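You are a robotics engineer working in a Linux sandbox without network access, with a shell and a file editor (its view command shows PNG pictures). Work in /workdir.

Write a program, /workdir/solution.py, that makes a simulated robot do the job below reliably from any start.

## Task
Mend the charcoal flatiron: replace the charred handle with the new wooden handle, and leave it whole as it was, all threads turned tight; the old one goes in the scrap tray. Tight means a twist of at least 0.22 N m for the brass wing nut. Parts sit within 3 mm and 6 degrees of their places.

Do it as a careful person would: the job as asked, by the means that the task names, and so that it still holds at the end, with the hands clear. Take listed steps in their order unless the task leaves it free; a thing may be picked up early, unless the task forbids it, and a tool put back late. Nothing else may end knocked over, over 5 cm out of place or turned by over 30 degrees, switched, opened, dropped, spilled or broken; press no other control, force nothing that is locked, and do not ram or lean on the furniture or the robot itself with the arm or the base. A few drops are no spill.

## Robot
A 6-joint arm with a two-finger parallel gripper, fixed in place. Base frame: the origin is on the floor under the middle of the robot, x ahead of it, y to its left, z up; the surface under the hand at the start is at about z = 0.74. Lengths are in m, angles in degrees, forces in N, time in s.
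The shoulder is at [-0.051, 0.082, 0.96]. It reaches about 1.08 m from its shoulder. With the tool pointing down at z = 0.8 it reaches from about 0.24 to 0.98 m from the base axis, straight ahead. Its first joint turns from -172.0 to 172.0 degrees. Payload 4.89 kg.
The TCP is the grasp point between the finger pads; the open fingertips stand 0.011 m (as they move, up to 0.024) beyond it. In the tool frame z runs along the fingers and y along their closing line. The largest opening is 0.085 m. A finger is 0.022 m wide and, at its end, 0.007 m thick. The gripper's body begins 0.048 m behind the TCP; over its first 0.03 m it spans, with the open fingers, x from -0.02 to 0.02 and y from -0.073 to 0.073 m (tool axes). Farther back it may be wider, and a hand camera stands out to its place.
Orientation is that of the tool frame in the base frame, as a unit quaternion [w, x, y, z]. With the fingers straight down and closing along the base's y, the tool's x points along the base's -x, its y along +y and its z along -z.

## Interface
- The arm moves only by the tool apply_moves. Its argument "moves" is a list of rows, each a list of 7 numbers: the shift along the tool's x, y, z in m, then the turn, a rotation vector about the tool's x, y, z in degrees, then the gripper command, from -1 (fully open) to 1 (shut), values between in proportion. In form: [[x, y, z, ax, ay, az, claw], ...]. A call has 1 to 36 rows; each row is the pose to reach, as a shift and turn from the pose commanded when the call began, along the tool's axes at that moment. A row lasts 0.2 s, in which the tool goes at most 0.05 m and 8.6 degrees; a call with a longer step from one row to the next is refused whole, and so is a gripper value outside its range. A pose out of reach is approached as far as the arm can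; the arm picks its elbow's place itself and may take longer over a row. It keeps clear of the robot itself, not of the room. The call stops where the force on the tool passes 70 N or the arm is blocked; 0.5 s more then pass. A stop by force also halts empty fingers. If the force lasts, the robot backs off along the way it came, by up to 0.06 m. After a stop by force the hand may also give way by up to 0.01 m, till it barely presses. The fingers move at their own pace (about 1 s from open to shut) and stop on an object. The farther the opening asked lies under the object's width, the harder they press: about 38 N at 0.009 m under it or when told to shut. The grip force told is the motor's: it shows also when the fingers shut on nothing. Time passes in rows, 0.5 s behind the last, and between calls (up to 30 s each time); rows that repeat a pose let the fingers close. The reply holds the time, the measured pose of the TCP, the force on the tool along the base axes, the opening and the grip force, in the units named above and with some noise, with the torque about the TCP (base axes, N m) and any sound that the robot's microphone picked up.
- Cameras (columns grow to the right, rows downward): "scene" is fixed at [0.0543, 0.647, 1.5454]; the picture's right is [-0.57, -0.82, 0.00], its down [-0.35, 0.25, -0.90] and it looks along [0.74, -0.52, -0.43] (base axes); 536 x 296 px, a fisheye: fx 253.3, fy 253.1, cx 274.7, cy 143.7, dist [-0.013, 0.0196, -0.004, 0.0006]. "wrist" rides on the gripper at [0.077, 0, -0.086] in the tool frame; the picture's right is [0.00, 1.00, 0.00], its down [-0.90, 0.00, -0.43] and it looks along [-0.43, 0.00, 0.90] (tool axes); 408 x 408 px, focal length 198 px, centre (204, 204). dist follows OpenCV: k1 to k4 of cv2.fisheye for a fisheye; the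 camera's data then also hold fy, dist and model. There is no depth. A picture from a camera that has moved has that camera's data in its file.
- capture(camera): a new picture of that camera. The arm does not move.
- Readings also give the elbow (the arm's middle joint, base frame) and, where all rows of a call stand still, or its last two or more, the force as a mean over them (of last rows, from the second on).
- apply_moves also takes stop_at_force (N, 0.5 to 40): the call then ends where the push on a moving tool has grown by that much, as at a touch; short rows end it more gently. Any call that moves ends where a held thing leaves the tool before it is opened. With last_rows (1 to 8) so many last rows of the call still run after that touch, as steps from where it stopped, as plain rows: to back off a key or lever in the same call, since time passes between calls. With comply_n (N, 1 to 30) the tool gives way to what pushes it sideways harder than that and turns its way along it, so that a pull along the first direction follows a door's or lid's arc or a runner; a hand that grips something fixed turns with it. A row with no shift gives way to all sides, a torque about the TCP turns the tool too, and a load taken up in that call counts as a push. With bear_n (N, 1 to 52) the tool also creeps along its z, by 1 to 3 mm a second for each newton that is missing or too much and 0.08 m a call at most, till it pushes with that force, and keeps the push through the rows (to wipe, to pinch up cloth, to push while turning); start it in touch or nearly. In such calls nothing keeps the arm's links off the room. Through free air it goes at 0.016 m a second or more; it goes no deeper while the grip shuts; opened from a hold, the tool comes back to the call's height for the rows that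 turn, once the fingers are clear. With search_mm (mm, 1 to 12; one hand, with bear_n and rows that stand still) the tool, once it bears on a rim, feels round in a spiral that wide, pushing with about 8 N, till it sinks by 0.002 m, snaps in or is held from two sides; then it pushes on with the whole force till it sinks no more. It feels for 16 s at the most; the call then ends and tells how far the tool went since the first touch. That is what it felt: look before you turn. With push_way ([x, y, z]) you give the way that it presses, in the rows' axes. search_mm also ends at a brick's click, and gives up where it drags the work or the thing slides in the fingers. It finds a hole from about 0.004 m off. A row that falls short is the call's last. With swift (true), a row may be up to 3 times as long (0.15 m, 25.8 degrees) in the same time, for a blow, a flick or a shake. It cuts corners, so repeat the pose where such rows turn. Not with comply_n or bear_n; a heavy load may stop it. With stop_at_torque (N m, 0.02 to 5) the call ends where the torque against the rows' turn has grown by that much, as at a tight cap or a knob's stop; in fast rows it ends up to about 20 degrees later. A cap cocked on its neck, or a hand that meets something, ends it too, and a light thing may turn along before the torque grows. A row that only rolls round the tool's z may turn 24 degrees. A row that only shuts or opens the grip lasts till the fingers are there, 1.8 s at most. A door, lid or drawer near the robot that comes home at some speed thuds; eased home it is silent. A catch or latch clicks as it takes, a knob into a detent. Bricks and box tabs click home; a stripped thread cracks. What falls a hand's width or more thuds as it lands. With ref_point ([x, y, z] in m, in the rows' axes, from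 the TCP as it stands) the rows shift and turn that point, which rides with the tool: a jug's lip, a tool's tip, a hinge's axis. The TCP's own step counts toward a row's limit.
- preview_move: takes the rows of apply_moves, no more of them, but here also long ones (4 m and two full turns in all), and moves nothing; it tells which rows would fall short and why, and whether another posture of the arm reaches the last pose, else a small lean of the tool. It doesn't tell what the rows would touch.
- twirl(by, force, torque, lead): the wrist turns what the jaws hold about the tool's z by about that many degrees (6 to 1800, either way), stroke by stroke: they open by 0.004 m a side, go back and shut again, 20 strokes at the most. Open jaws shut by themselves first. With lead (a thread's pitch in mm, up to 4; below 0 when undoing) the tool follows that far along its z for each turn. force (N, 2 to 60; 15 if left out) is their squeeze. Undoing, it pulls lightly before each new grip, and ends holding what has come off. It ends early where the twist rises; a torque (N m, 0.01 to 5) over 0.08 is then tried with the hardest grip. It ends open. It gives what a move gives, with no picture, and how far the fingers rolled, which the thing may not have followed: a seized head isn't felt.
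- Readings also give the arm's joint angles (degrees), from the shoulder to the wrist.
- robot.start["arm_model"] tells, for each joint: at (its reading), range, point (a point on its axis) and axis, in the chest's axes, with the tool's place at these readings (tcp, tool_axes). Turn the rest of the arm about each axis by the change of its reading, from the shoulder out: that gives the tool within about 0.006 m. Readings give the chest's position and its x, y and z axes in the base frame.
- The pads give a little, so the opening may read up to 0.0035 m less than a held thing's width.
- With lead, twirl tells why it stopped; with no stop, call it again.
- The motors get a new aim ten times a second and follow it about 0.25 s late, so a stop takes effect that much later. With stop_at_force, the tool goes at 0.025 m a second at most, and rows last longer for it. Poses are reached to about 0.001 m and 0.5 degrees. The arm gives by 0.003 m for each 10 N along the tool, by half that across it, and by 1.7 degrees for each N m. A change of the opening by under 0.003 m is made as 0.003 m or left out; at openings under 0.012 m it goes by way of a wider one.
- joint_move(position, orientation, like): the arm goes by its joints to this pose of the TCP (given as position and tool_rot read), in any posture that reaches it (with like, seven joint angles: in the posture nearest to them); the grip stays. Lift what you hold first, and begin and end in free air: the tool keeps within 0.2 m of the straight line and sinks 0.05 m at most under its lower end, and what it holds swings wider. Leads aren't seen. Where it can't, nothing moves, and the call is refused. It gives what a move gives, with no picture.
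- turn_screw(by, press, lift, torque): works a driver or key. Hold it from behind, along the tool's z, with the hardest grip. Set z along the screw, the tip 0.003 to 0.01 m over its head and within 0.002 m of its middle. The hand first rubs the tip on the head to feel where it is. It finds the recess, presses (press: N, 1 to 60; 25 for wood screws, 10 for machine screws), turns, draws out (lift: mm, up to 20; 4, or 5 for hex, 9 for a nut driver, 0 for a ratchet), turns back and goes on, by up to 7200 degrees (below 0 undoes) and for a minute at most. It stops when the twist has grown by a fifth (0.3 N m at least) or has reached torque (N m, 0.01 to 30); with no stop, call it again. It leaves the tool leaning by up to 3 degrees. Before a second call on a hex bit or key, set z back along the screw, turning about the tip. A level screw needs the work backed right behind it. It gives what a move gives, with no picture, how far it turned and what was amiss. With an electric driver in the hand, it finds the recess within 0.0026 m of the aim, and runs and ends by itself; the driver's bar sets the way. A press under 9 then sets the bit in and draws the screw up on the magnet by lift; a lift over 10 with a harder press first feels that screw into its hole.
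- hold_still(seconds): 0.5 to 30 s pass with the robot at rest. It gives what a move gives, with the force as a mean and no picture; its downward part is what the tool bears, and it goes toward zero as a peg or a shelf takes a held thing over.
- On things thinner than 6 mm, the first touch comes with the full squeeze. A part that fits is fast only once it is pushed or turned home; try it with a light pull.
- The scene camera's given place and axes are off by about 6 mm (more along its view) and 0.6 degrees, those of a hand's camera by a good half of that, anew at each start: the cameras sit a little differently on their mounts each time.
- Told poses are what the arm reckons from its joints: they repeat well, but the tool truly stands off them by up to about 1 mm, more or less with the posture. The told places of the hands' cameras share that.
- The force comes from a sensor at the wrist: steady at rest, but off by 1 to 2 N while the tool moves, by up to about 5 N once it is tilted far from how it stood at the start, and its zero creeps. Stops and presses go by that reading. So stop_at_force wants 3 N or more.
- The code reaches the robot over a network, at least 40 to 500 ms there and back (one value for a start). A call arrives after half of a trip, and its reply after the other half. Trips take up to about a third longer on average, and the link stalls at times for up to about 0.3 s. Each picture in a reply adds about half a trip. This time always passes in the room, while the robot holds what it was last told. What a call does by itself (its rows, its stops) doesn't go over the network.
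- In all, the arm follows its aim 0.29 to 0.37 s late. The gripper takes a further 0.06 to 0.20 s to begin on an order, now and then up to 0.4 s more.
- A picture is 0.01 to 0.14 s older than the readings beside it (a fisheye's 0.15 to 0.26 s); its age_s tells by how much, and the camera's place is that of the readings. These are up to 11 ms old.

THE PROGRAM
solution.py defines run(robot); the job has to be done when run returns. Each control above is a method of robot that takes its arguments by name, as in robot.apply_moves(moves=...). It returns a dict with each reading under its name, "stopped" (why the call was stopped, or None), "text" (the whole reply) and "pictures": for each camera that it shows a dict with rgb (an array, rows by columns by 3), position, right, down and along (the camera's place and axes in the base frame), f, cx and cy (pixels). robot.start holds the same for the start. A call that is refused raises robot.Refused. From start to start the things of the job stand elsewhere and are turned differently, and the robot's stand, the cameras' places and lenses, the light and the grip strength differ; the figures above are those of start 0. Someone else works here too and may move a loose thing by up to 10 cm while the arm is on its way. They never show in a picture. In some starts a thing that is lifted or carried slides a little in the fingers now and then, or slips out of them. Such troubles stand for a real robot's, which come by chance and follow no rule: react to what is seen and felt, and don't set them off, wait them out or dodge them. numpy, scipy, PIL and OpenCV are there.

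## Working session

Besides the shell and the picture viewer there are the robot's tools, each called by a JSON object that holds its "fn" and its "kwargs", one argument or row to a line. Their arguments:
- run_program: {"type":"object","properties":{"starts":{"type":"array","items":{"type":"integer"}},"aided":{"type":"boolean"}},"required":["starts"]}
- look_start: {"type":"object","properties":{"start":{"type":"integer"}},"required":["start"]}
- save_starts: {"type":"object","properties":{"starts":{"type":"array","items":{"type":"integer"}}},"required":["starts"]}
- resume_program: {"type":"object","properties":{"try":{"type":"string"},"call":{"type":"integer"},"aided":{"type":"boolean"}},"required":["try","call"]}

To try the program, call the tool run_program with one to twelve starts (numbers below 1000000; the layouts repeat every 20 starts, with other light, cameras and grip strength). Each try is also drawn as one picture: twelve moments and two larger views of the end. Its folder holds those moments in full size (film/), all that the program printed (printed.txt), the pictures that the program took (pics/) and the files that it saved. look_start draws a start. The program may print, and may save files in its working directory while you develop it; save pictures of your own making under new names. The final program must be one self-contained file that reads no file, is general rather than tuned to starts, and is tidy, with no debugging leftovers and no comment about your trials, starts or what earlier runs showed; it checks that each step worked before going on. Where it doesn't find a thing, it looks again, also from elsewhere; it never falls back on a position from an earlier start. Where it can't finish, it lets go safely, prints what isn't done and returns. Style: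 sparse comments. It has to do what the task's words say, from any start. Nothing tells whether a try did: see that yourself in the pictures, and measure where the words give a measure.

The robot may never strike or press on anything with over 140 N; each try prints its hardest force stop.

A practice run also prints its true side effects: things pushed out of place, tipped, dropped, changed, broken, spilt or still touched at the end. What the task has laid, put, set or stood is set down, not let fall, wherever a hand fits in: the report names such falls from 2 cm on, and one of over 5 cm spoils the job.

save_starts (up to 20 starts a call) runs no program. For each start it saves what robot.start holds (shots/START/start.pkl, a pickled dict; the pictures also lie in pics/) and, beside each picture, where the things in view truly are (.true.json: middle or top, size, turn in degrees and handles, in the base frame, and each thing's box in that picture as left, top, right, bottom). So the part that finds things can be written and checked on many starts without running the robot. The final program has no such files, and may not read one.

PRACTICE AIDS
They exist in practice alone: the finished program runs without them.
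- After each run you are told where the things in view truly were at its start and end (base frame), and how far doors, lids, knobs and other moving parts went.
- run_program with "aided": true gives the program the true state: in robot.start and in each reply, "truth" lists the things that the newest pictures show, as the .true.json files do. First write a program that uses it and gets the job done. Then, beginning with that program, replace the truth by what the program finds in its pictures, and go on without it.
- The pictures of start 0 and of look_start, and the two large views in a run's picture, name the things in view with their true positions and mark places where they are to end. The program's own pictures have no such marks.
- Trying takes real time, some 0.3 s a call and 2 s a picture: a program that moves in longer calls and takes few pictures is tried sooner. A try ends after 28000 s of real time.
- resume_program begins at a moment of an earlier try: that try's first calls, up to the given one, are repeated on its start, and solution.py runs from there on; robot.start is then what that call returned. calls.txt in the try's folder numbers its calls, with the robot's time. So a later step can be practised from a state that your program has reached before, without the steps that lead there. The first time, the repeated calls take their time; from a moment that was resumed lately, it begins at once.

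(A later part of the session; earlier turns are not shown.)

```bash
cd /workdir && for s in 1 3 5 7 9 11 14 15 16 18; do echo "== $s"; grep -E "^(slack|bit|ztouch|ins)" runs/012_start$s/log.txt | awk '{for(i=1;i<=NF;i++){ if($i ~ /^y/) y=$i; if($i ~ /^Mz/) m=$i; if($i ~ /^o[0-9]/) o=$i}; printf "%s %s %s|", substr($1,1,1), y, substr(m,3)} END{print ""}' | cut -c1-900; grep -i -E "crack|sound|heard" runs/012_start$s/log.txt | head -3; done; cat runs/012_start2/printed.txt | tail -20
```

```text
== 1
z y150.6 -0.01|i y-0.3 0.01|s y-170.0 -0.02|b y-173.9 0.08|b y-177.8 0.16|b y178.3 0.21|b y174.6 0.22|b y170.6 0.26|b y166.6 0.34|s y-169.8 0.03|b y-174.0 0.04|b y-177.9 0.05|b y177.9 0.06|b y174.3 0.12|b y170.1 0.14|b y166.4 0.25|b y162.4 0.3|b y158.8 0.35|b y154.0 0.08|b y150.9 0.46|b y146.9 0.5|b y143.0 0.55|b y139.1 0.59|b y135.2 0.68|b y131.3 0.73|b y127.5 0.77|b y123.4 0.84|b y119.7 0.91|b y116.5 0.76|b y116.2 0.67|b y116.0 0.68|b y116.0 0.63|b y115.7 0.67|b y115.6 0.61|b y115.4 0.63|b y115.3 0.61|b y115.5 0.58|b y115.3 0.61|b y115.2 0.56|b y114.3 0.31|
== 3
z y-81.2 0.04|i y0.1 0.04|s y9.4 -0.02|b y6.0 0.0|b y1.9 0.15|b y-1.9 0.18|b y-5.5 0.24|b y-9.4 0.29|b y-13.4 0.38|s y10.0 0.05|b y6.0 0.06|b y2.1 0.05|b y-1.8 0.11|b y-5.8 0.13|b y-9.6 0.16|b y-14.3 0.0|b y-17.9 0.03|b y-22.3 0.02|b y-26.0 0.06|b y-29.4 0.49|b y-33.0 0.5|b y-37.0 0.58|b y-41.1 0.66|b y-44.9 0.67|b y-48.6 0.76|b y-52.9 0.75|b y-56.8 0.87|b y-60.4 0.91|b y-64.4 0.99|b y-68.7 0.86|b y-72.3 1.08|b y-76.2 1.12|b y-79.8 1.22|b y-84.0 1.24|b y-87.7 1.36|b y-91.9 1.18|b y-95.5 1.45|b y-99.4 1.46|b y-103.2 1.6|b y-107.4 1.67|
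== 5
z y-74.0 0.0|i y0.1 0.05|s y9.9 -0.02|b y6.2 0.09|b y2.3 0.12|b y-1.5 0.18|b y-5.6 0.25|b y-9.5 0.29|b y-13.6 0.4|s y9.9 0.02|b y6.3 0.05|b y2.2 0.06|b y-1.8 0.09|b y-5.6 0.12|b y-9.9 0.15|b y-13.4 0.24|b y-17.4 0.3|b y-21.4 0.36|b y-26.0 0.0|b y-30.0 -0.01|b y-34.0 0.01|b y-37.3 0.49|b y-40.9 0.62|b y-45.0 0.73|b y-48.8 0.75|b y-52.7 0.81|b y-56.5 0.9|b y-60.7 0.93|b y-64.8 0.84|b y-68.2 1.0|b y-72.6 0.85|b y-75.8 1.1|b y-79.9 1.2|b y-83.8 1.24|b y-88.1 1.05|b y-91.8 1.32|b y-95.6 1.32|b y-99.2 1.54|b y-103.6 1.37|b y-107.1 1.62|
== 7
z y-84.8 0.01|i y-0.0 0.01|s y9.8 -0.05|b y6.1 0.07|b y2.3 0.12|b y-1.5 0.18|b y-5.6 0.19|b y-9.3 0.26|b y-13.6 0.33|s y10.1 0.01|b y6.0 0.05|b y2.1 0.08|b y-1.9 0.1|b y-6.0 0.12|b y-9.8 0.16|b y-13.4 0.27|b y-17.2 0.3|b y-21.6 0.35|b y-26.2 0.06|b y-30.3 0.0|b y-33.8 0.07|b y-37.3 0.52|b y-41.1 0.63|b y-45.0 0.68|b y-48.8 0.72|b y-52.6 0.8|b y-56.6 0.88|b y-60.4 0.95|b y-64.6 0.95|b y-68.9 0.64|b y-72.2 1.09|b y-76.0 1.12|b y-80.1 1.18|b y-84.4 1.0|b y-87.9 1.31|b y-91.8 1.35|b y-95.7 1.48|b y-99.7 1.53|b y-103.5 1.53|b y-107.2 1.61|
== 9
z y-75.7 0.03|i y0.3 0.03|s y9.9 -0.04|b y6.1 -0.01|b y2.2 0.16|b y-1.7 0.17|b y-5.7 0.23|b y-9.5 0.32|s y9.9 0.03|b y6.2 0.05|b y2.2 0.07|b y-1.8 0.09|b y-5.7 0.12|b y-9.8 0.17|b y-13.8 0.19|b y-17.2 0.32|b y-21.4 0.38|b y-25.1 0.41|b y-29.0 0.48|b y-33.8 -0.01|b y-37.7 0.16|b y-41.2 0.44|b y-44.7 0.69|b y-48.7 0.76|b y-52.5 0.77|b y-56.2 0.84|b y-60.3 0.92|b y-64.3 0.79|b y-68.5 0.92|b y-72.5 0.96|b y-76.4 0.97|b y-79.7 1.19|b y-83.4 1.29|b y-87.6 1.31|b y-91.5 1.35|b y-95.5 1.46|b y-99.3 1.47|b y-103.6 1.34|b y-107.2 1.65|
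== 11
z y-72.2 0.04|i y-0.0 0.04|s y9.8 0.04|b y6.0 0.1|b y2.1 0.12|b y-1.8 0.23|b y-5.6 0.23|b y-9.4 0.28|b y-13.4 0.35|s y10.1 0.02|b y6.0 0.04|b y2.3 0.08|b y-1.7 0.1|b y-5.6 0.12|b y-10.0 0.02|b y-13.7 0.12|b y-17.4 0.28|b y-21.8 0.03|b y-25.8 0.01|b y-30.0 0.06|b y-32.9 0.51|b y-37.1 0.59|b y-40.7 0.66|b y-44.8 0.7|b y-48.7 0.77|b y-52.6 0.83|b y-56.3 0.87|b y-60.4 0.98|b y-64.5 0.83|b y-68.2 0.85|b y-72.3 0.97|b y-76.1 1.16|b y-80.0 1.12|b y-83.8 1.27|b y-87.6 1.35|b y-91.6 1.41|b y-95.3 1.45|b y-99.1 1.51|b y-103.2 1.58|b y-107.1 1.63|
== 14
z y-79.1 -0.01|i y0.2 0.03|s y9.8 0.0|b y6.1 0.09|b y2.1 0.14|b y-1.6 0.22|b y-5.6 0.25|b y-9.5 0.29|b y-13.3 0.36|s y9.8 0.03|b y6.0 0.05|b y1.9 0.07|b y-2.1 0.11|b y-5.7 0.12|b y-9.8 0.17|b y-13.8 0.23|b y-17.4 0.31|b y-21.3 0.38|b y-26.1 0.02|b y-30.1 0.06|b y-33.2 0.53|b y-37.0 0.57|b y-41.0 0.66|b y-44.9 0.72|b y-48.7 0.78|b y-52.7 0.8|b y-56.6 0.85|b y-60.4 0.91|b y-64.3 0.96|b y-68.2 1.02|b y-72.3 1.1|b y-76.1 1.16|b y-80.2 1.02|b y-83.8 1.24|b y-87.9 1.32|b y-91.9 1.44|b y-95.9 1.34|b y-99.7 1.5|b y-103.4 1.61|b y-107.2 1.63|
== 15
z y-121.5 0.03|i y90.0 0.04|s y-80.3 0.04|b y-83.9 0.13|b y-88.1 0.14|b y-91.9 0.24|b y-95.7 0.23|b y-99.4 0.29|b y-103.5 0.3|b y-107.5 0.36|s y-80.0 0.05|b y-83.8 0.06|b y-88.1 0.07|b y-91.9 0.1|b y-95.8 0.13|b y-100.3 0.02|b y-104.1 0.01|b y-108.0 0.01|b y-112.2 0.05|b y-116.0 0.02|b y-119.8 0.17|b y-123.4 0.53|b y-126.9 0.58|b y-131.0 0.66|b y-134.8 0.72|b y-138.7 0.76|b y-142.4 0.82|b y-146.3 0.88|b y-150.6 0.91|b y-154.3 1.0|b y-155.0 0.76|b y-155.3 0.62|b y-155.5 0.7|b y-155.6 0.63|b y-155.8 0.67|b y-156.0 0.6|b y-156.0 0.56|b y-156.3 0.56|b y-156.2 0.54|b y-156.5 0.59|b y-156.6 0.55|
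== 16
z y-113.4 0.01|i y90.0 0.02|s y-80.2 -0.04|b y-83.8 0.0|b y-87.9 0.17|b y-91.8 0.21|b y-95.4 0.22|b y-99.5 0.29|b y-103.4 0.37|s y-76.6 0.02|b y-80.7 0.05|b y-84.6 0.04|b y-88.7 0.04|b y-92.8 0.05|b y-96.9 0.04|b y-100.7 0.03|b y-104.8 0.05|b y-109.0 0.04|b y-112.6 0.04|b y-116.6 0.05|b y-120.8 0.04|b y-124.6 0.04|b y-128.8 0.01|b y-132.6 0.02|b y-136.5 0.11|b y-140.5 0.16|b y-144.5 0.22|b y-148.3 0.3|b y-148.3 0.27|b y-148.4 0.25|b y-148.5 0.24|b y-148.5 0.26|b y-149.0 0.26|b y-149.0 0.26|b y-149.0 0.25|b y-148.9 0.27|b y-148.9 0.23|b y-149.3 0.24|b y-149.3 0.23|b y-149.7 0.24|
== 18
z y-84.8 0.02|i y-0.0 0.01|s y10.1 0.01|b y6.2 0.01|b y2.2 0.02|b y-1.9 0.01|b y-5.8 0.01|b y-9.9 0.02|b y-13.9 0.02|b y-17.8 0.03|b y-21.8 0.01|b y-25.7 0.05|b y-29.7 0.07|b y-33.7 0.09|b y-37.7 0.03|b y-41.8 -0.02|b y-45.9 -0.05|s y10.0 0.01|b y6.0 0.01|b y1.9 0.05|b y-1.9 0.08|b y-6.0 0.08|b y-9.8 0.14|b y-13.6 0.19|b y-17.5 0.31|b y-21.3 0.36|b y-25.2 0.4|b y-30.1 0.05|b y-34.1 -0.01|b y-37.8 0.18|b y-41.3 0.53|b y-44.8 0.68|b y-48.8 0.74|b y-52.7 0.77|b y-56.7 0.86|b y-60.7 0.9|b y-64.2 0.96|b y-68.1 1.05|b y-72.3 1.07|b y-76.0 1.13|b y-80.1 1.18|b y-83.8 1.28|b y-88.1 1.32|b y-91.8 1.38|b y-95.8 1.3|b y-99.4 1.48|b y-103.5 1.57|b y-107.1 1.66|
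pitch 0
finished
```

```bash
cd /workdir && for s in 1 2 3 5 7 9 11 14 15 16 18; do grep -E "^(ztouch|ins)" runs/012_start$s/log.txt | cut -c1-170; done; cat mont.py
```

```text
ztouch t27 p[ 375.8 -645.1  916.7] e[-0.2 -0.1  0. ] y150.6 F[ 0.4 -0.4  0.7] Mz-0.01 o0.0 g26 stopped in row 12: force
ins   t302 p[ 376.4 -645.3  897.9] e[ 0.4 -0.3  0. ] y-0.3 F[0.1 0.1 0.4] Mz0.01 o28.1 g32 stopped in row 17: force
ztouch t25 p[376.4 655.1 917.1] e[ 0.4  0.1 -0. ] y-81.2 F[-0.2 -0.1  0. ] Mz0.01 o0.0 g25 stopped in row 11: force
ins   t303 p[375.7 655.4 898.1] e[-0.3  0.4  0. ] y-0.1 F[0.2 0.2 0.9] Mz-0.03 o28.0 g33 stopped in row 17: force
ztouch t24 p[376.  655.1 916.9] e[-0.   0.1 -0. ] y-81.2 F[0.  0.2 0.7] Mz0.04 o0.0 g31 stopped in row 11: force
ins   t298 p[374.9 654.9 897.5] e[ 0.2 -0.1  0. ] y0.1 F[0.1 0.1 1.2] Mz0.04 o28.1 g36 stopped in row 17: force
ztouch t24 p[325.8 755.  917. ] e[-0.2  0.  -0. ] y-74.0 F[ 0.9 -0.4  0.9] Mz0.0 o0.0 g27 stopped in row 12: force
ins   t296 p[325.8 755.5 897.8] e[-0.2  0.5  0. ] y0.1 F[-0.1 -0.1  1.6] Mz0.05 o28.1 g34 stopped in row 18: force
ztouch t25 p[476.2 705.  917.3] e[ 0.2 -0.  -0. ] y-84.8 F[-0.1  0.   0.7] Mz0.01 o0.0 g27 stopped in row 11: force
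ins   t303 p[476.  705.2 898.3] e[0.  0.2 0. ] y-0.0 F[-0.2  0.   1.4] Mz0.01 o28.1 g34 stopped in row 18: force
ztouch t26 p[326.1 704.9 916.8] e[ 0.1 -0.1 -0. ] y-75.7 F[ 0.1 -0.2  0.8] Mz0.03 o0.0 g33 stopped in row 12: force
ins   t316 p[326.3 705.3 898.4] e[0.3 0.3 0. ] y0.3 F[0.1 0.4 0.7] Mz0.03 o27.9 g38 stopped in row 17: force
ztouch t26 p[276.5 704.8 916.4] e[ 0.5 -0.2 -0. ] y-72.2 F[-0.4 -0.1  1.1] Mz0.04 o0.0 g24 stopped in row 11: force
ins   t301 p[275.7 704.7 897.9] e[-0.3 -0.3  0. ] y-0.0 F[ 0.2 -0.2  1.2] Mz0.04 o27.9 g30 stopped in row 18: force
ztouch t26 p[376.  705.1 917.9] e[ 0.   0.1 -0. ] y-79.1 F[0.2 0.5 1.3] Mz-0.01 o0.0 g28 stopped in row 11: force
ins   t320 p[376.3 705.1 898.3] e[0.3 0.1 0. ] y0.2 F[0.2 0.2 0.9] Mz0.03 o28.0 g33 stopped in row 18: force
ztouch t28 p[645.7 276.5 916.3] e[ 0.7  0.5 -0. ] y-121.5 F[0.2 1.4 1. ] Mz0.03 o0.0 g25 stopped in row 12: force
ins   t340 p[645.  276.4 897.6] e[0.  0.4 0. ] y90.0 F[0.5 0.6 0.7] Mz0.04 o27.9 g27 stopped in row 17: force
ztouch t29 p[644.9 375.9 916.9] e[-0.1 -0.1 -0. ] y-113.4 F[-0.1  0.1  1.2] Mz0.01 o0.0 g27 stopped in row 11: force
ins   t341 p[645.  376.  898.9] e[0. 0. 0.] y90.0 F[-0.4  0.1  1. ] Mz0.02 o27.9 g34 stopped in row 17: force
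ztouch t24 p[476.1 705.  917.2] e[ 0.1  0.  -0. ] y-84.8 F[0.5 0.5 0.6] Mz0.02 o0.0 g29 stopped in row 12: force
ins   t321 p[477.5 705.3 898.4] e[0.3 0.3 0. ] y-0.0 F[0.5 0.9 1.2] Mz0.01 o28.0 g34 stopped in row 18: force
import sys, glob, cv2, numpy as np
def mont(files, out, cols=3, scale=1.0, crop=None):
    ims=[]
    for f in files:
        im=cv2.imread(f)
        if crop: im=im[crop[1]:crop[3],crop[0]:crop[2]]
        im=cv2.resize(im,None,fx=scale,fy=scale,interpolation=cv2.INTER_CUBIC)
        cv2.putText(im,f.split('/')[-1][:3],(5,20),0,0.6,(0,0,255),2)
        ims.append(im)
    while len(ims)%cols: ims.append(np.zeros_like(ims[0]))
    cv2.imwrite(out,np.vstack([np.hstack(ims[i:i+cols]) for i in range(0,len(ims),cols)]))
if __name__=='__main__':
    run=sys.argv[1]; sel=sys.argv[2]; cols=int(sys.argv[3]); scale=float(sys.argv[4])
    crop=[int(v) for v in sys.argv[5].split(',')] if len(sys.argv)>5 else None
    fs=sorted(glob.glob(f'runs/{run}*/pics/*_wrist.png'))
    fs=eval(f'fs[{sel}]') if ':' in sel else [fs[int(i)] for i in sel.split(',')]
    mont(fs,'my/m.png',cols,scale,crop)
```

```bash
cd /workdir && grep -n -A28 -m1 "^off \[.*\] 0$" runs/012_start18/log.txt | cut -c1-200 | head -60; echo ======; grep -n -B3 -A24 "^touch" runs/012_start16/log.txt | tail -30 | cut -c1-200
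```

```text
136:off [-0.0006  0.0002 -0.0174] 0
137-go    t341 p[407.4 704.8 928.1] e[-0.6 -0.2  0.1] y118.2 F[0.4 0.2 0.3] Mz-0.01 o35.6 g34
138-touch t344 p[408.  705.2 921. ] e[0.  0.2 0. ] y118.0 F[ 1.  -0.7 -0.2] Mz-0.02 o35.6 g34 stopped in row 11: force
139-press t345 p[408.  704.9 920.7] e[ 0.  -0.1  1.2] y118.0 F[-0.2  0.4 -0.5] Mz-0.01 o35.6 g34
140-first t348 p[408.1 705.1 920. ] e[0.1 0.1 0.5] y-61.8 F[ 0.1 -0.3 -3. ] Mz0.0 o35.6 g34
141-pull  t349 p[408.1 705.2 920. ] e[ 0.1  0.2 -2.5] y-61.8 F[  0.2  -0.3 -10. ] Mz-0.02 o35.6 g34
142-back  t351 p[408.1 705.2 920. ] e[ 0.1  0.2 -0.5] y-61.8 F[-0.5 -1.3 -7.2] Mz-0.03 o35.6 g34
143-st0   t358 p[408.2 704.9 920.3] e[0.2 0.  0.8] y-61.8 F[1.6 0.7 0.1] Mz-0.03 o35.6 g32
144-st1   t364 p[408.1 705.1 920.5] e[0.  0.1 1.5] y-61.8 F[0.5 0.1 0. ] Mz-0.02 o35.6 g32
145-st2   t371 p[408.2 704.9 919.5] e[ 0.1 -0.1  1. ] y-61.8 F[-0.3 -0.7 -0.2] Mz-0.02 o35.6 g39
146-st3   t377 p[408.2 705.  919. ] e[0.1 0.1 1. ] y-61.8 F[ 0.1 -0.2  0.1] Mz-0.01 o35.6 g32
147-st4   t384 p[408.1 705.  918.5] e[-0.   0.1  1. ] y-61.8 F[ 0.1 -0.6 -0. ] Mz0.0 o35.6 g32
148-st5   t390 p[408.1 704.9 917.7] e[-0.   0.1  0.7] y-61.7 F[-0.7 -0.3 -0.1] Mz-0.01 o35.6 g40
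149-st6   t397 p[407.9 705.1 917.5] e[-0.2  0.3  1. ] y-61.7 F[ 0.2 -0.  -0. ] Mz-0.01 o35.6 g32
150-st7   t403 p[408.3 705.2 916.8] e[0.2 0.4 0.8] y-61.8 F[0.3 0.2 0. ] Mz-0.01 o35.6 g39
151-st8   t410 p[408.1 705.4 916.3] e[0.  0.6 0.8] y-61.7 F[-0.6 -0.3 -0.1] Mz-0.02 o35.6 g32
152-st9   t416 p[408.  704.9 916.2] e[-0.   0.1  1.2] y-62.3 F[ 2.4  1.8 -0.2] Mz0.01 o35.6 g32
153-st10  t422 p[407.6 705.3 916. ] e[-0.6  0.3  1.6] y-25.9 F[-0.5  0.1 -0.1] Mz-0.02 o35.6 g32
154-jaws  t424 p[407.6 705.3 916. ] e[-0.6  0.3  1.6] y-25.8 F[-0.5 -0.6 -0.3] Mz-0.02 o47.6 g0
155-      wing nut [0.408, 0.705, 0.898] y-115.0 t0 [0.888, 0.907] |  wing nut [0.526, 0.605, 0.761] y-180.0 t0 [0.752, 0.771]
156-rows  t426 p[407.6 705.2 916.1] e[-0.6  0.2  1.7] y64.1 F[-0.4 -0.3 -0.3] Mz-0.01 o47.6 g0
157-jaws  t428 p[407.9 705.1 915.5] e[-0.3  0.1  1.1] y64.1 F[-0.3 -0.4 -0.1] Mz-0.01 o24.4 g0
158-go    t429 p[407.8 705.2 916.8] e[-0.4  0.2  1.8] y64.1 F[-0.5 -0.7 -0.4] Mz-0.01 o24.4 g0
159-jaws  t431 p[408.  705.1 916.7] e[-0.2  0.1  1.7] y64.1 F[-0.1 -1.1 -0.3] Mz-0.02 o14.8 g40
160-slack t433 p[408.  705.1 916.6] e[-0.2  0.1  1.6] y10.1 F[ 0.1 -0.3  0. ] Mz0.01 o14.8 g40
161-bit   t434 p[408.  705.1 916.6] e[-0.2  0.1  1.6] y6.2 F[-0.2 -0.6  0. ] Mz0.01 o14.8 g40
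162-bit   t436 p[408.  705.1 916.6] e[-0.2  0.1  1.6] y2.2 F[ 0.1 -0.2  0.1] Mz0.02 o14.8 g40
163-bit   t437 p[408.  705.1 916.6] e[-0.2  0.1  1.6] y-1.9 F[-0.5 -0.  -0.4] Mz0.01 o14.8 g40
164-bit   t438 p[408.  705.1 916.5] e[-0.2  0.1  1.5] y-5.8 F[-0.1 -0.4 -0.3] Mz0.01 o14.8 g40
======
151-bit   t465 p[644.6 308.3 915.5] e[0.1 0.4 0.5] y-87.9 F[-0.9  0.1  2.4] Mz0.17 o13.9 g38
--
169-      wing nut [0.645, 0.308, 0.897] y101.0 t0 [0.888, 0.907] |  wing nut [0.646, 0.444, 0.913] y118.0 t1 [0.903, 0.923]
170-off [ 0.001   0.     -0.0167] 1
171-go    t494 p[645.3 444.  927.5] e[ 0.3  0.  -0.5] y27.8 F[-0.2 -0.3 -0.1] Mz0.02 o35.7 g31
172:touch t496 p[645.3 444.1 920.9] e[0.3 0.1 0. ] y27.8 F[-0.1 -0.4  0.3] Mz0.02 o35.7 g32 stopped in row 10: force
173-press t498 p[645.3 444.1 920.9] e[0.3 0.1 1.5] y27.8 F[-0.5 -0.5  2.5] Mz0.02 o35.7 g32
174-first t501 p[645.2 443.9 919.6] e[ 0.2 -0.1  0.2] y-148.9 F[-0.5  2.5  0.6] Mz0.05 o35.7 g31 out of reach, approached as far as the arm can: row 8 (row 8: joint 6 at its end (1 is at the shoulder)
175-pull  t502 p[645.2 443.9 919.6] e[ 0.2 -0.1 -2.8] y-148.9 F[ 0.3  3.2 -4.9] Mz0.05 o35.7 g31
176-back  t504 p[645.2 443.8 919.6] e[ 0.2 -0.2 -0.8] y-148.9 F[-0.3  3.  -1.4] Mz0.04 o35.7 g32
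177-st0   t511 p[644.9 443.6 919.5] e[-0.1 -0.6 -0.2] y-149.0 F[-2.   2.5  0.3] Mz0.05 o35.7 g30
178-st1   t519 p[645.4 443.9 918.3] e[ 0.6 -0.5 -0.9] y-148.9 F[-1.   0.9  0. ] Mz-0.01 o35.7 g37
179-st2   t527 p[645.1 443.7 919.4] e[ 0.4 -0.8  0.7] y-148.8 F[-0.8  0.5  0.2] Mz-0.03 o35.7 g31
180-st3   t534 p[645.4 443.8 918.1] e[ 0.7 -0.8 -0.2] y-148.9 F[-0.2 -0.   0.4] Mz0.01 o35.7 g38
181-st4   t541 p[645.1 443.6 917.1] e[ 0.4 -1.  -0.7] y-148.4 F[-0.5  0.   0.5] Mz0.0 o35.7 g30
182-st5   t549 p[645.  443.7 918.5] e[ 0.4 -0.9  1.1] y-148.7 F[-0.8 -0.   0.9] Mz-0.02 o35.7 g31
183-st6   t556 p[645.1 443.9 916.7] e[ 0.5 -0.7 -0.3] y-148.8 F[-0.2  0.2  0. ] Mz-0.01 o35.7 g38
184-st7   t562 p[645.  443.8 916.2] e[ 0.5 -0.8 -0.3] y-148.7 F[-0.6  0.1  0.4] Mz0.02 o35.7 g31
185-st8   t569 p[645.2 443.9 916.1] e[ 0.7 -0.7  0. ] y-148.5 F[-0.4  0.3  0.1] Mz-0.03 o35.7 g30
186-st9   t576 p[645.  443.8 915.7] e[ 0.5 -0.8  0.1] y-148.7 F[-0.5  0.   0.1] Mz0.0 o35.7 g37
187-st10  t582 p[645.2 443.8 915.8] e[ 0.8 -0.8  0.7] y-113.1 F[-0.4  0.1  3.1] Mz0.04 o35.7 g30
188-jaws  t584 p[645.2 443.9 914.9] e[ 0.8 -0.7 -0.2] y-112.8 F[ 0.1 -0.2  0.8] Mz0.01 o47.6 g0
189-      wing nut [0.645, 0.444, 0.898] y157.0 t0 [0.888, 0.907]
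190-rows  t587 p[645.1 444.2 915. ] e[ 0.7 -0.4 -0.1] y-22.7 F[-0.4  0.1  0.1] Mz0.01 o47.6 g0
191-jaws  t589 p[645.2 444.1 915.1] e[ 0.8 -0.5 -0. ] y-22.8 F[-0.1 -0.2  0.4] Mz0.0 o24.5 g0
192-go    t590 p[645.2 444.1 915. ] e[ 0.8 -0.5  0. ] y-22.8 F[ 0.1 -0.   0.3] Mz0.01 o24.5 g0
193-jaws  t592 p[645.2 444.1 915. ] e[ 0.8 -0.5  0. ] y-22.8 F[0.1 0.  0.3] Mz0.0 o17.7 g0
194-slack t595 p[645.2 444.1 915. ] e[ 0.8 -0.5  0. ] y-76.6 F[-0.1  0.1  0.4] Mz0.02 o18.0 g0
195-bit   t596 p[645.2 444.1 915. ] e[ 0.8 -0.5  0. ] y-80.7 F[0.  0.6 0.2] Mz0.05 o18.0 g0
196-bit   t598 p[645.2 444.1 914.9] e[ 0.8 -0.5 -0.1] y-84.6 F[-0.3  0.4  0. ] Mz0.04 o18.0 g0
```

```bash
cd /workdir && head -50 runs/012_start18/log.txt | cut -c1-200; cat runs/012_start18/printed.txt | cut -c1-400
```

```text
go    t1 p[ 171.6  407.4 1039.9] e[ 0.6 -0.4 -0.1] y-0.1 F[-1.1  0.9  1.5] Mz0.0 o85.3 g0
go    t4 p[ 475.3  675.4 1039. ] e[-0.7  0.4 -1. ] y90.2 F[-0.6  0.   0. ] Mz-0.01 o85.3 g0
go    t8 p[475.7 705.  959.7] e[-0.3  0.  -0.3] y-174.8 F[-0.3  0.6  0.3] Mz0.01 o85.3 g0
go    t12 p[475.8 705.  959.8] e[-0.2  0.  -0.2] y95.1 F[-0.2  0.6  0.1] Mz0.0 o85.3 g0
go    t16 p[475.8 705.  959.8] e[-0.2  0.  -0.2] y5.2 F[-0.5  0.4  0.2] Mz0.01 o85.3 g0
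go    t20 p[476.  704.9 960.1] e[ 0.  -0.1  0.1] y-84.7 F[-0.4  0.3  0.2] Mz0.0 o85.3 g0
go    t21 p[476.1 704.8 925.1] e[ 0.1 -0.2  0.1] y-84.8 F[-0.1  0.1  0.2] Mz0.02 o0.0 g30
ztouch t24 p[476.1 705.  917.2] e[ 0.1  0.  -0. ] y-84.8 F[0.5 0.5 0.6] Mz0.02 o0.0 g29 stopped in row 12: force
go    t26 p[476.  704.5 959.9] e[ 0.  -0.5 -0.1] y-84.8 F[-0.7  0.6  0.3] Mz-0.02 o0.0 g30
go    t27 p[407.8 705.  960.2] e[-0.2  0.   0.2] y-89.8 F[ 0.6  0.4 -0.3] Mz-0.01 o48.0 g0
go    t29 p[408.2 705.5 917.3] e[ 0.2  0.5 -0.2] y-89.8 F[-0.7  0.3  0.5] Mz0.0 o48.0 g0
      wing nut [0.408, 0.705, 0.897] y0.0 t0 [0.888, 0.907] |  wing nut [0.544, 0.705, 0.897] y0.0 t0 [0.888, 0.907]
jaws  t31 p[408.3 705.5 917.6] e[0.3 0.4 0.1] y-90.3 F[0.  0.  0.4] Mz0.05 o35.6 g34
st0   t34 p[408.1 704.9 918. ] e[ 0.  -0.2 -1.4] y90.1 F[ 1.2 -3.9 -4.1] Mz-0.03 o35.6 g34
st1   t41 p[408.1 705.4 918.5] e[-0.   0.6 -1.4] y89.9 F[ 0.2 -0.2 -3.8] Mz0.01 o35.6 g32
st2   t48 p[408.3 704.6 919. ] e[ 0.1 -0.2 -1.3] y89.9 F[ 1.5 -0.3 -3.2] Mz0.0 o35.6 g39
st3   t55 p[408.2 705.4 919.6] e[-0.1  0.6 -1.3] y89.8 F[ 0.5 -0.5 -3.4] Mz0.0 o35.6 g32
st4   t62 p[408.3 705.  919.9] e[-0.   0.3 -1.5] y89.8 F[-0.1 -0.6 -3.7] Mz-0.03 o35.6 g39
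st5   t69 p[408.2 705.2 920.5] e[-0.1  0.5 -1.4] y90.0 F[-0.1 -0.3 -3.5] Mz-0.01 o35.6 g32
st6   t76 p[408.2 705.  920.7] e[-0.1  0.3 -1.7] y89.7 F[ 0.2 -1.  -4.4] Mz-0.03 o35.6 g39
st7   t83 p[408.2 705.4 921.4] e[-0.1  0.8 -1.3] y89.8 F[-0.4 -0.4 -3.5] Mz0.0 o35.6 g33
st8   t90 p[408.3 705.2 921.9] e[ 0.   0.6 -1.3] y89.8 F[ 0.3 -0.2 -3.4] Mz-0.03 o35.6 g39
st9   t97 p[408.3 705.1 922.1] e[-0.   0.6 -1.6] y90.0 F[ 0.7 -1.  -6.4] Mz-0.02 o35.6 g32
st10  t104 p[408.4 705.2 922.3] e[ 0.   0.7 -1.5] y90.0 F[ 0.  -0.4 -3.7] Mz-0.01 o35.6 g40
st11  t111 p[408.2 705.3 923.1] e[-0.2  0.9 -1.2] y89.7 F[ 0.1 -0.3 -3.1] Mz-0.02 o35.6 g32
st12  t118 p[408.1 705.4 924.4] e[-0.3  1.  -0.4] y89.7 F[ 0.9 -0.3 -0.5] Mz-0.02 o35.6 g39
pull  t120 p[408.1 705.3 926.5] e[-0.3  0.9  0.2] y89.7 F[ 0.6  0.1 -0.9] Mz-0.03 o35.6 g40
pull  t121 p[408.3 705.3 927.5] e[-0.1  0.9 -0.3] y89.7 F[ 0.2  0.  -0.7] Mz-0.02 o35.6 g39
pull  t123 p[408.1 705.3 929.5] e[-0.3  0.9  0.2] y89.7 F[ 0.2 -0.4 -0.9] Mz-0.02 o35.6 g40
      wing nut [0.408, 0.705, 0.91] y-179.0 t0 [0.9, 0.919] |  wing nut [0.544, 0.705, 0.897] y0.0 t0 [0.888, 0.907]
go    t124 p[408.  704.7 949.1] e[-0.4  0.3 -0.2] y89.7 F[-0.4 -0.1 -0.9] Mz-0.02 o35.6 g40
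      wing nut [0.408, 0.705, 0.93] y-179.0 t0 [0.92, 0.939] |  wing nut [0.544, 0.705, 0.897] y0.0 t0 [0.888, 0.907]
go    t126 p[425.9 605.3 950.1] e[-0.1  0.3  0.1] y89.7 F[ 0.5  0.5 -0.1] Mz-0.01 o35.6 g39
go    t128 p[425.4 605.5 790. ] e[-0.6  0.5  0. ] y89.7 F[ 0.3  0.  -0.2] Mz0.0 o35.6 g39
      wing nut [0.425, 0.605, 0.77] y-179.0 t0 [0.761, 0.78]
go    t130 p[425.3 605.2 780.9] e[-0.6  0.1 -0. ] y89.7 F[0.4 0.1 0.3] Mz0.0 o35.6 g40 stopped in row 8: force
jaws  t132 p[425.3 605.2 780.9] e[-0.6  0.1 -0. ] y89.7 F[0.3 0.1 0.3] Mz0.0 o50.4 g0
go    t133 p[425.3 605.5 830.5] e[-0.7  0.5  0.5] y89.7 F[ 0.3  0.5 -0.6] Mz-0.02 o50.4 g0
      wing nut [0.425, 0.605, 0.761] y-179.0 t0 [0.752, 0.771]
go    t134 p[426.3 605.2 959.9] e[ 0.3  0.2 -0.1] y89.7 F[ 0.2 -0.3 -0.5] Mz-0.02 o50.4 g0
go    t138 p[485.1 654.8 959.4] e[ 0.1 -0.2 -0.6] y0.1 F[ 0.1 -0.6  0.1] Mz0.0 o47.2 g0
go    t141 p[544.  705.3 959.6] e[ 0.   0.3 -0.4] y-90.0 F[ 0.3 -0.2 -0.5] Mz-0.02 o47.2 g0
go    t143 p[544.  705.4 917.6] e[0.  0.4 0.1] y-89.8 F[0.7 0.5 0.2] Mz0.0 o47.2 g0
      wing nut [0.544, 0.705, 0.897] y0.0 t0 [0.888, 0.907]
jaws  t145 p[544.3 705.4 917.8] e[0.3 0.3 0.3] y-89.8 F[0.6 0.  0.3] Mz-0.02 o35.6 g32
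st0   t148 p[544.2 705.2 918.3] e[ 0.1  0.1 -1.2] y89.9 F[ 0.3 -0.7 -3.1] Mz0.01 o35.6 g32
st1   t155 p[544.3 704.8 919.1] e[ 0.2 -0.2 -1. ] y90.2 F[ 0.1 -0.7 -3. ] Mz-0.01 o35.6 g39
st2   t162 p[544.4 705.2 919.3] e[ 0.3  0.2 -1.4] y90.0 F[-1.3 -1.2 -3.4] Mz0.0 o35.6 g33
st3   t169 p[544.4 705.1 919.7] e[ 0.4  0.2 -1.5] y90.2 F[-0.4 -0.7 -3.6] Mz0.0 o35.6 g40
st4   t176 p[544.2 705.2 920.7] e[ 0.3  0.4 -1. ] y90.2 F[-0.1 -1.2 -3.3] Mz-0.03 o35.6 g32
pitch -25
MOVED [0.212 0.681 0.762] [0.212 0.681 0.762] [0.229 0.718 0.762]
LOST {'name': 'new wooden handle', 'centre': [0.222, 0.731, 0.762], 'size': [0.162, 0.028, 0.021], 'yaw': 127.0, 'tilt': 0, 'foot_top_z': [0.752, 0.773]} at [0.2283 0.7181 0.8892] 291.0
SLID new [-1.20e-03  1.00e-04 -1.65e-02] 0
finished
```

```bash
cd /workdir && cat > ds.py <<'E'
import pickle, numpy as np, cv2, glob
from scipy.spatial.transform import Rotation as Rot
STARTS=[1,2,3,5,7,8,9,11,14,15,16,18]
def load(s, run='012'): return pickle.load(open(f'/workdir/runs/{run}_start{s}/shots.pkl','rb'))
def tile(ims, cols, out='my/m.png', scale=1, labels=None):
    o=[]
    for i,im in enumerate(ims):
        im=np.ascontiguousarray(im)
        if im.dtype!=np.uint8: im=np.clip(im,0,255).astype(np.uint8)
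        if im.ndim==2: im=np.dstack([im]*3)
        im=cv2.resize(im,None,fx=scale,fy=scale,interpolation=cv2.INTER_CUBIC if scale>=1 else cv2.INTER_AREA)
        if labels: cv2.putText(im,str(labels[i]),(4,14),0,0.45,(255,0,0),1)
        o.append(im)
    while len(o)%cols: o.append(np.zeros_like(o[0]))
    cv2.imwrite(out,np.vstack([np.hstack(o[i:i+cols]) for i in range(0,len(o),cols)])[...,::-1])
E
python3 -c "
from ds import *
S=load(2)
print([(i,s['tag']) for i,s in enumerate(S)])
p=S[0]['pictures']['wrist']; print({k:(v if k!='rgb' else v.shape) for k,v in p.items()})
print(S[0]['truth'])
ims=[load(s)[0]['pictures']['wrist']['rgb'] for s in STARTS]
tile(ims,4,labels=STARTS)
"
```

```text
[(0, 'over'), (1, 'cal'), (2, 'cal'), (3, 'cal'), (4, 'cal'), (5, ''), (6, ''), (7, ''), (8, ''), (9, 'nut_low'), (10, 'nut_down'), (11, ''), (12, ''), (13, ''), (14, ''), (15, 'nut_low'), (16, 'nut_down'), (17, 'old_hand'), (18, 'old_down'), (19, 'bare'), (20, 'bare'), (21, 'new_high'), (22, 'new_low'), (23, 'new_grip'), (24, 'new_over'), (25, 'new_in'), (26, 'new_on'), (27, 'nut_high'), (28, 'nut_pre'), (29, 'nut_over'), (30, 'nut_seat'), (31, 'tighten'), (32, 'done'), (33, 'nut_high'), (34, 'nut_pre'), (35, 'nut_over'), (36, 'nut_seat'), (37, 'tighten'), (38, 'tighten'), (39, 'tighten'), (40, 'tighten'), (41, 'tighten'), (42, 'tighten'), (43, 'tighten'), (44, 'done')]
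{'position': array([0.3739, 0.5482, 1.1258]), 'right': array([-1.    ,  0.0022, -0.0042]), 'down': array([2.000e-04, 9.018e-01, 4.321e-01]), 'along': array([ 0.0047,  0.4321, -0.9018]), 'f': 198.2, 'cx': 204.0, 'cy': 204.0, 'age_s': 0.109, 'rgb': (408, 408, 3)}
[{'name': 'new wooden handle', 'centre': [0.099, 0.731, 0.762], 'size': [0.162, 0.028, 0.021], 'yaw': -7.0, 'tilt': 0, 'foot_top_z': [0.752, 0.773]}, {'name': 'brass wing nut', 'centre': [0.308, 0.655, 0.897], 'size': [0.036, 0.016, 0.019], 'yaw': 0.0, 'tilt': 0, 'foot_top_z': [0.888, 0.907]}, {'name': 'brass wing nut', 'centre': [0.444, 0.655, 0.897], 'size': [0.036, 0.016, 0.019], 'yaw': 0.0, 'tilt': 0, 'foot_top_z': [0.888, 0.907]}, {'name': 'charred handle', 'centre': [0.376, 0.655, 0.882], 'size': [0.162, 0.028, 0.021], 'yaw': 0.0, 'tilt': 0, 'foot_top_z': [0.872, 0.893]}, {'name': 'scrap', 'top': [0.605, 0.65, 0.756], 'size': [0.114, 0.214], 'yaw': 0.0}, {'name': 'charcoal flatiron', 'centre': [0.362, 0.655, 0.823], 'size': [0.215, 0.106, 0.143], 'yaw': 0.0, 'tilt': 0, 'foot_top_z': [0.752, 0.895]}, {'name': 'teal work board', 'centre': [0.37, 0.645, 0.746], 'size': [0.64, 0.26, 0.012], 'yaw': 0.0, 'tilt': 0, 'foot_top_z': [0.74, 0.752]}, {'name': 'scrap tray', 'centre': [0.605, 0.65, 0.764], 'size': [0.12, 0.22, 0.024], 'yaw': 0.0, 'tilt': 0, 'foot_top_z': [0.752, 0.776]}]
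```

View /workdir/my/m.png

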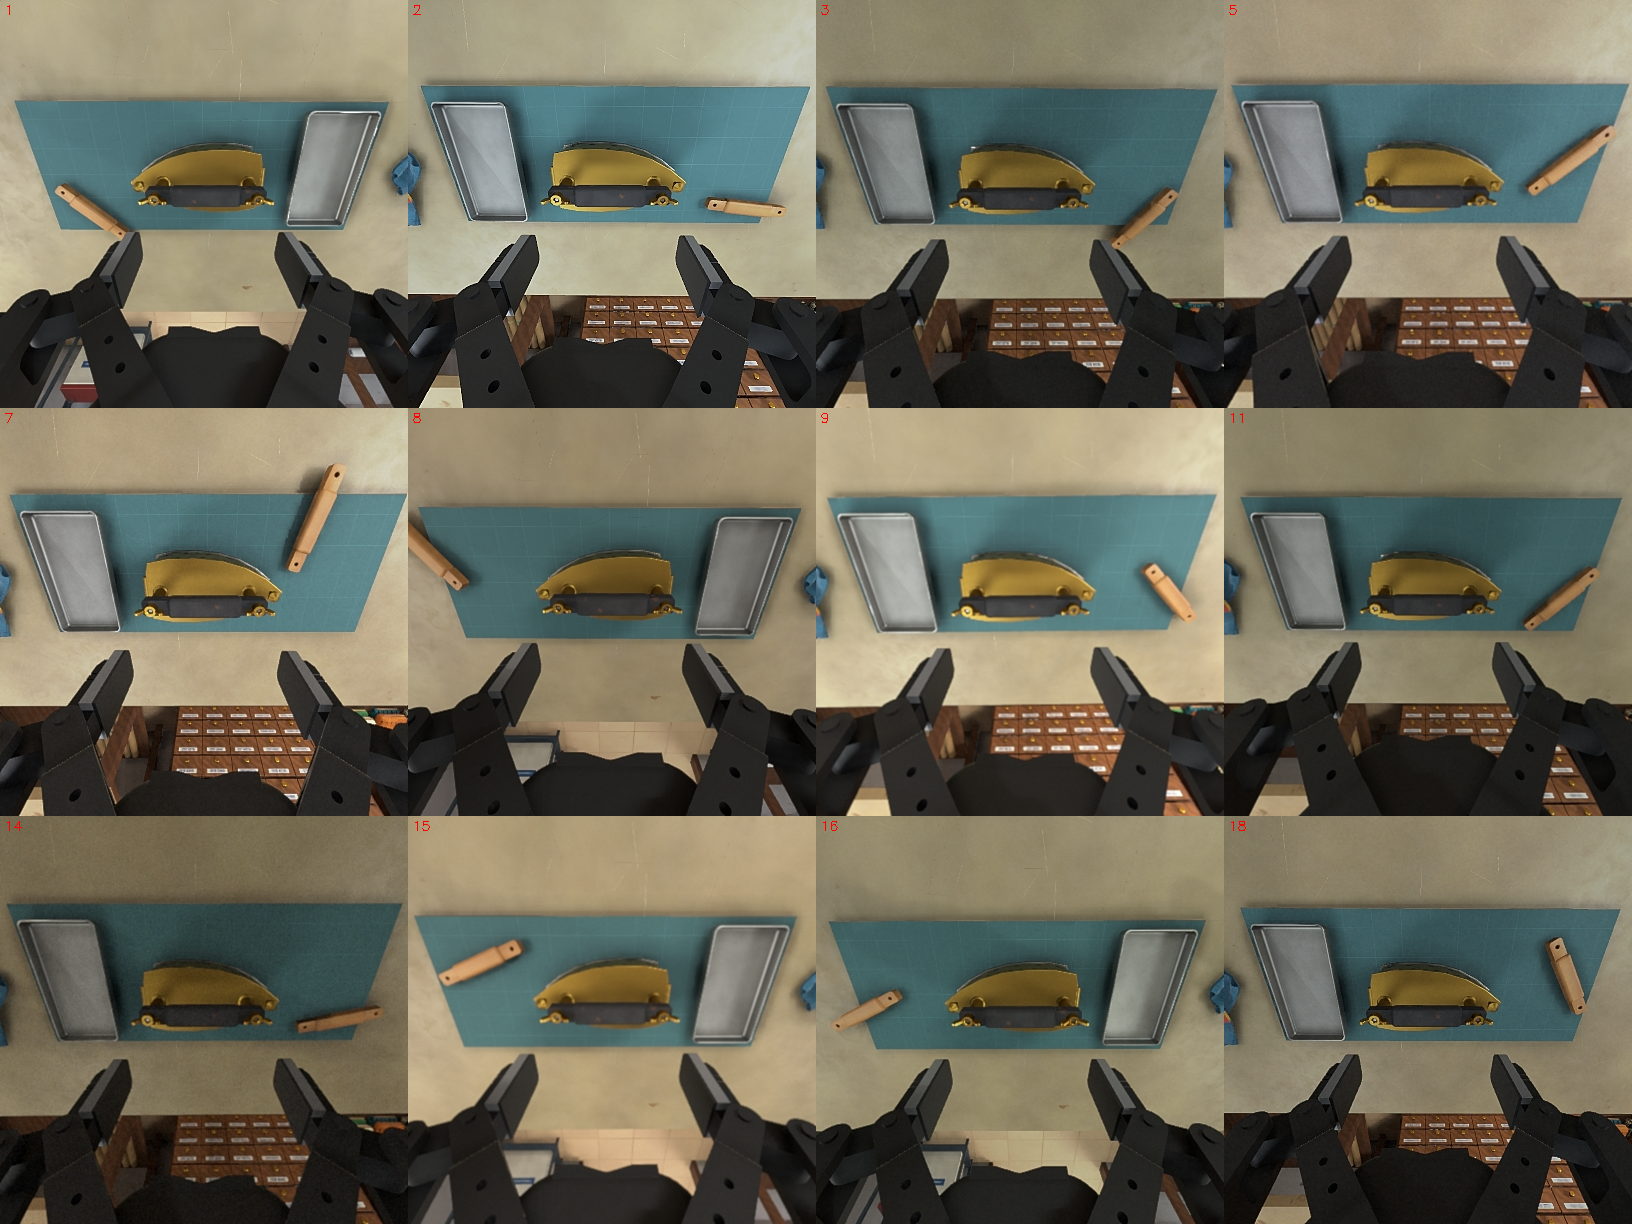

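```bash
cd /workdir && python3 -c "
from ds import *
ims=[]
for s in (2,14,15):
    S=load(s); ims+=[S[i]['pictures']['wrist']['rgb'] for i in (1,2,3,4)]
tile(ims,4)
"
```

```text
(no output)
```

View /workdir/my/m.png

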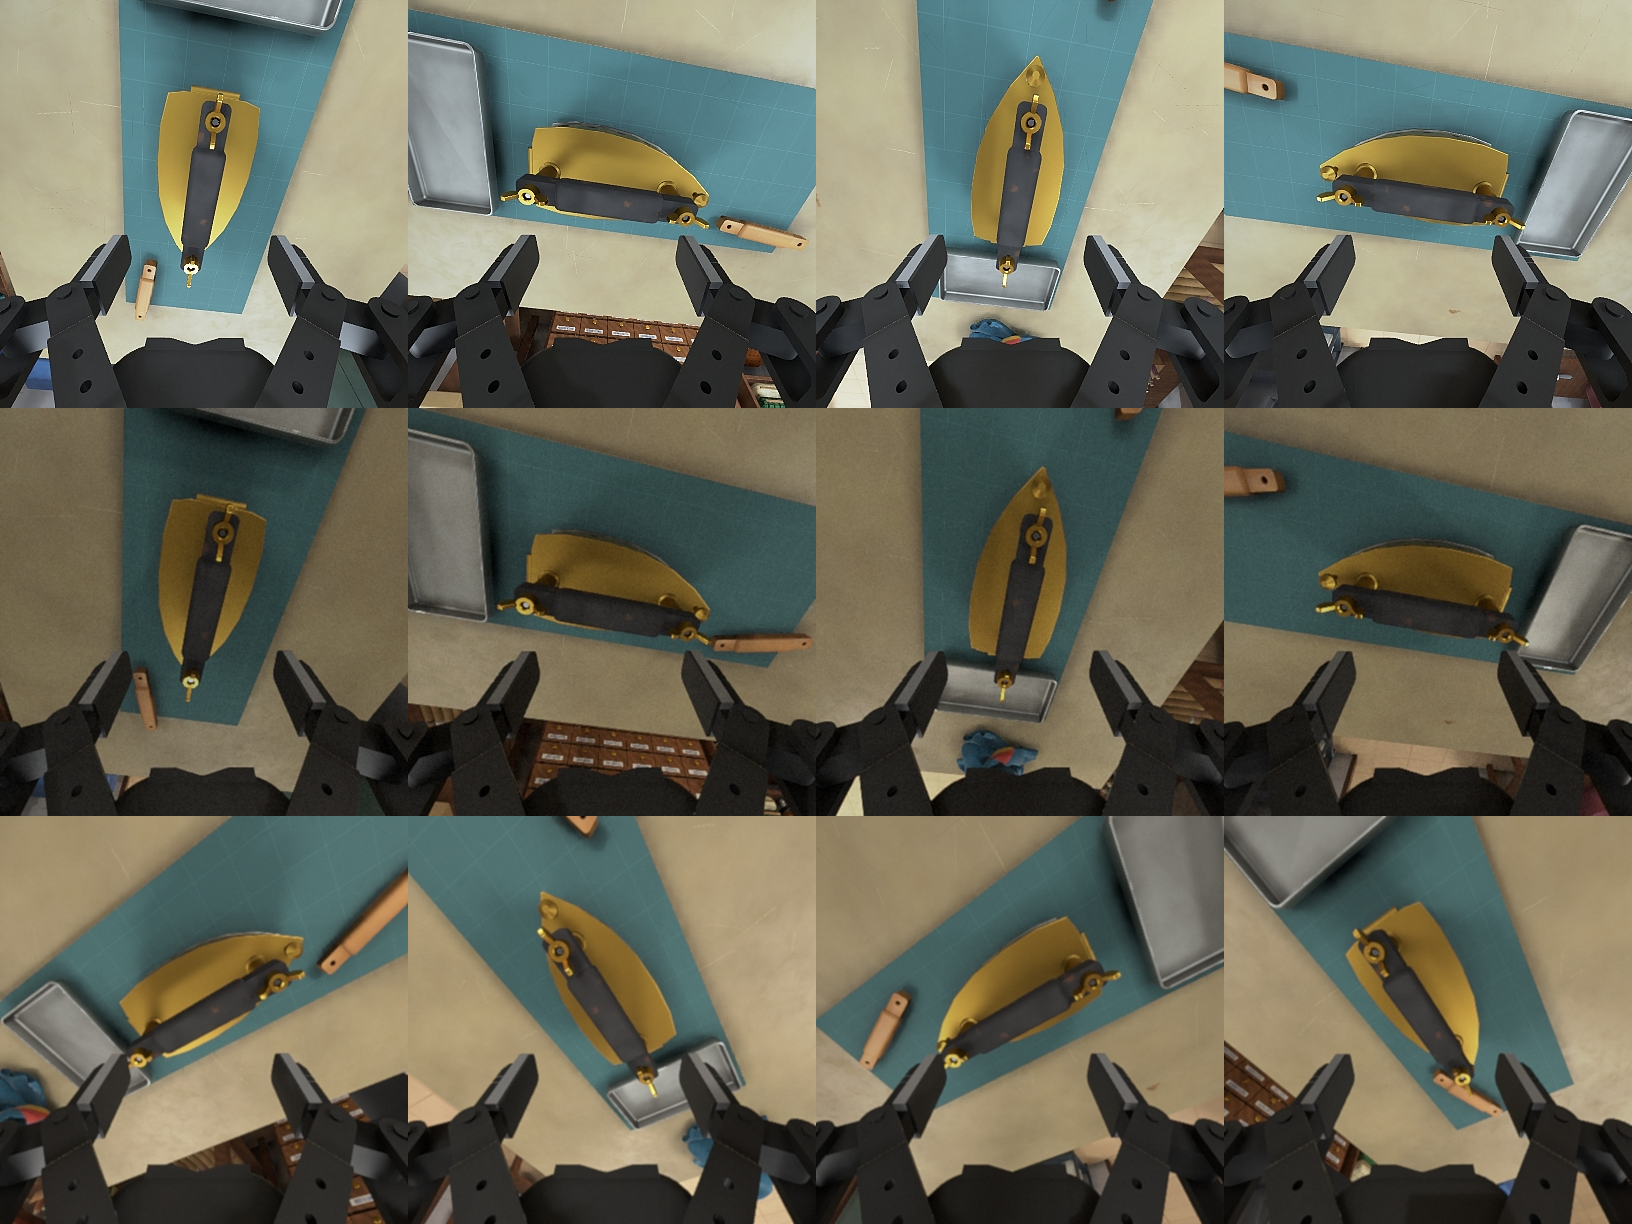

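```bash
cd /workdir && python3 -c "
from ds import *
S=load(2)
ims=[S[i]['pictures']['wrist']['rgb'][r:r+260,70:330] for i,r in ((1,45),(2,45),(19,45),(20,45))]
tile(ims,2,scale=3)
"
```

```text
(no output)
```

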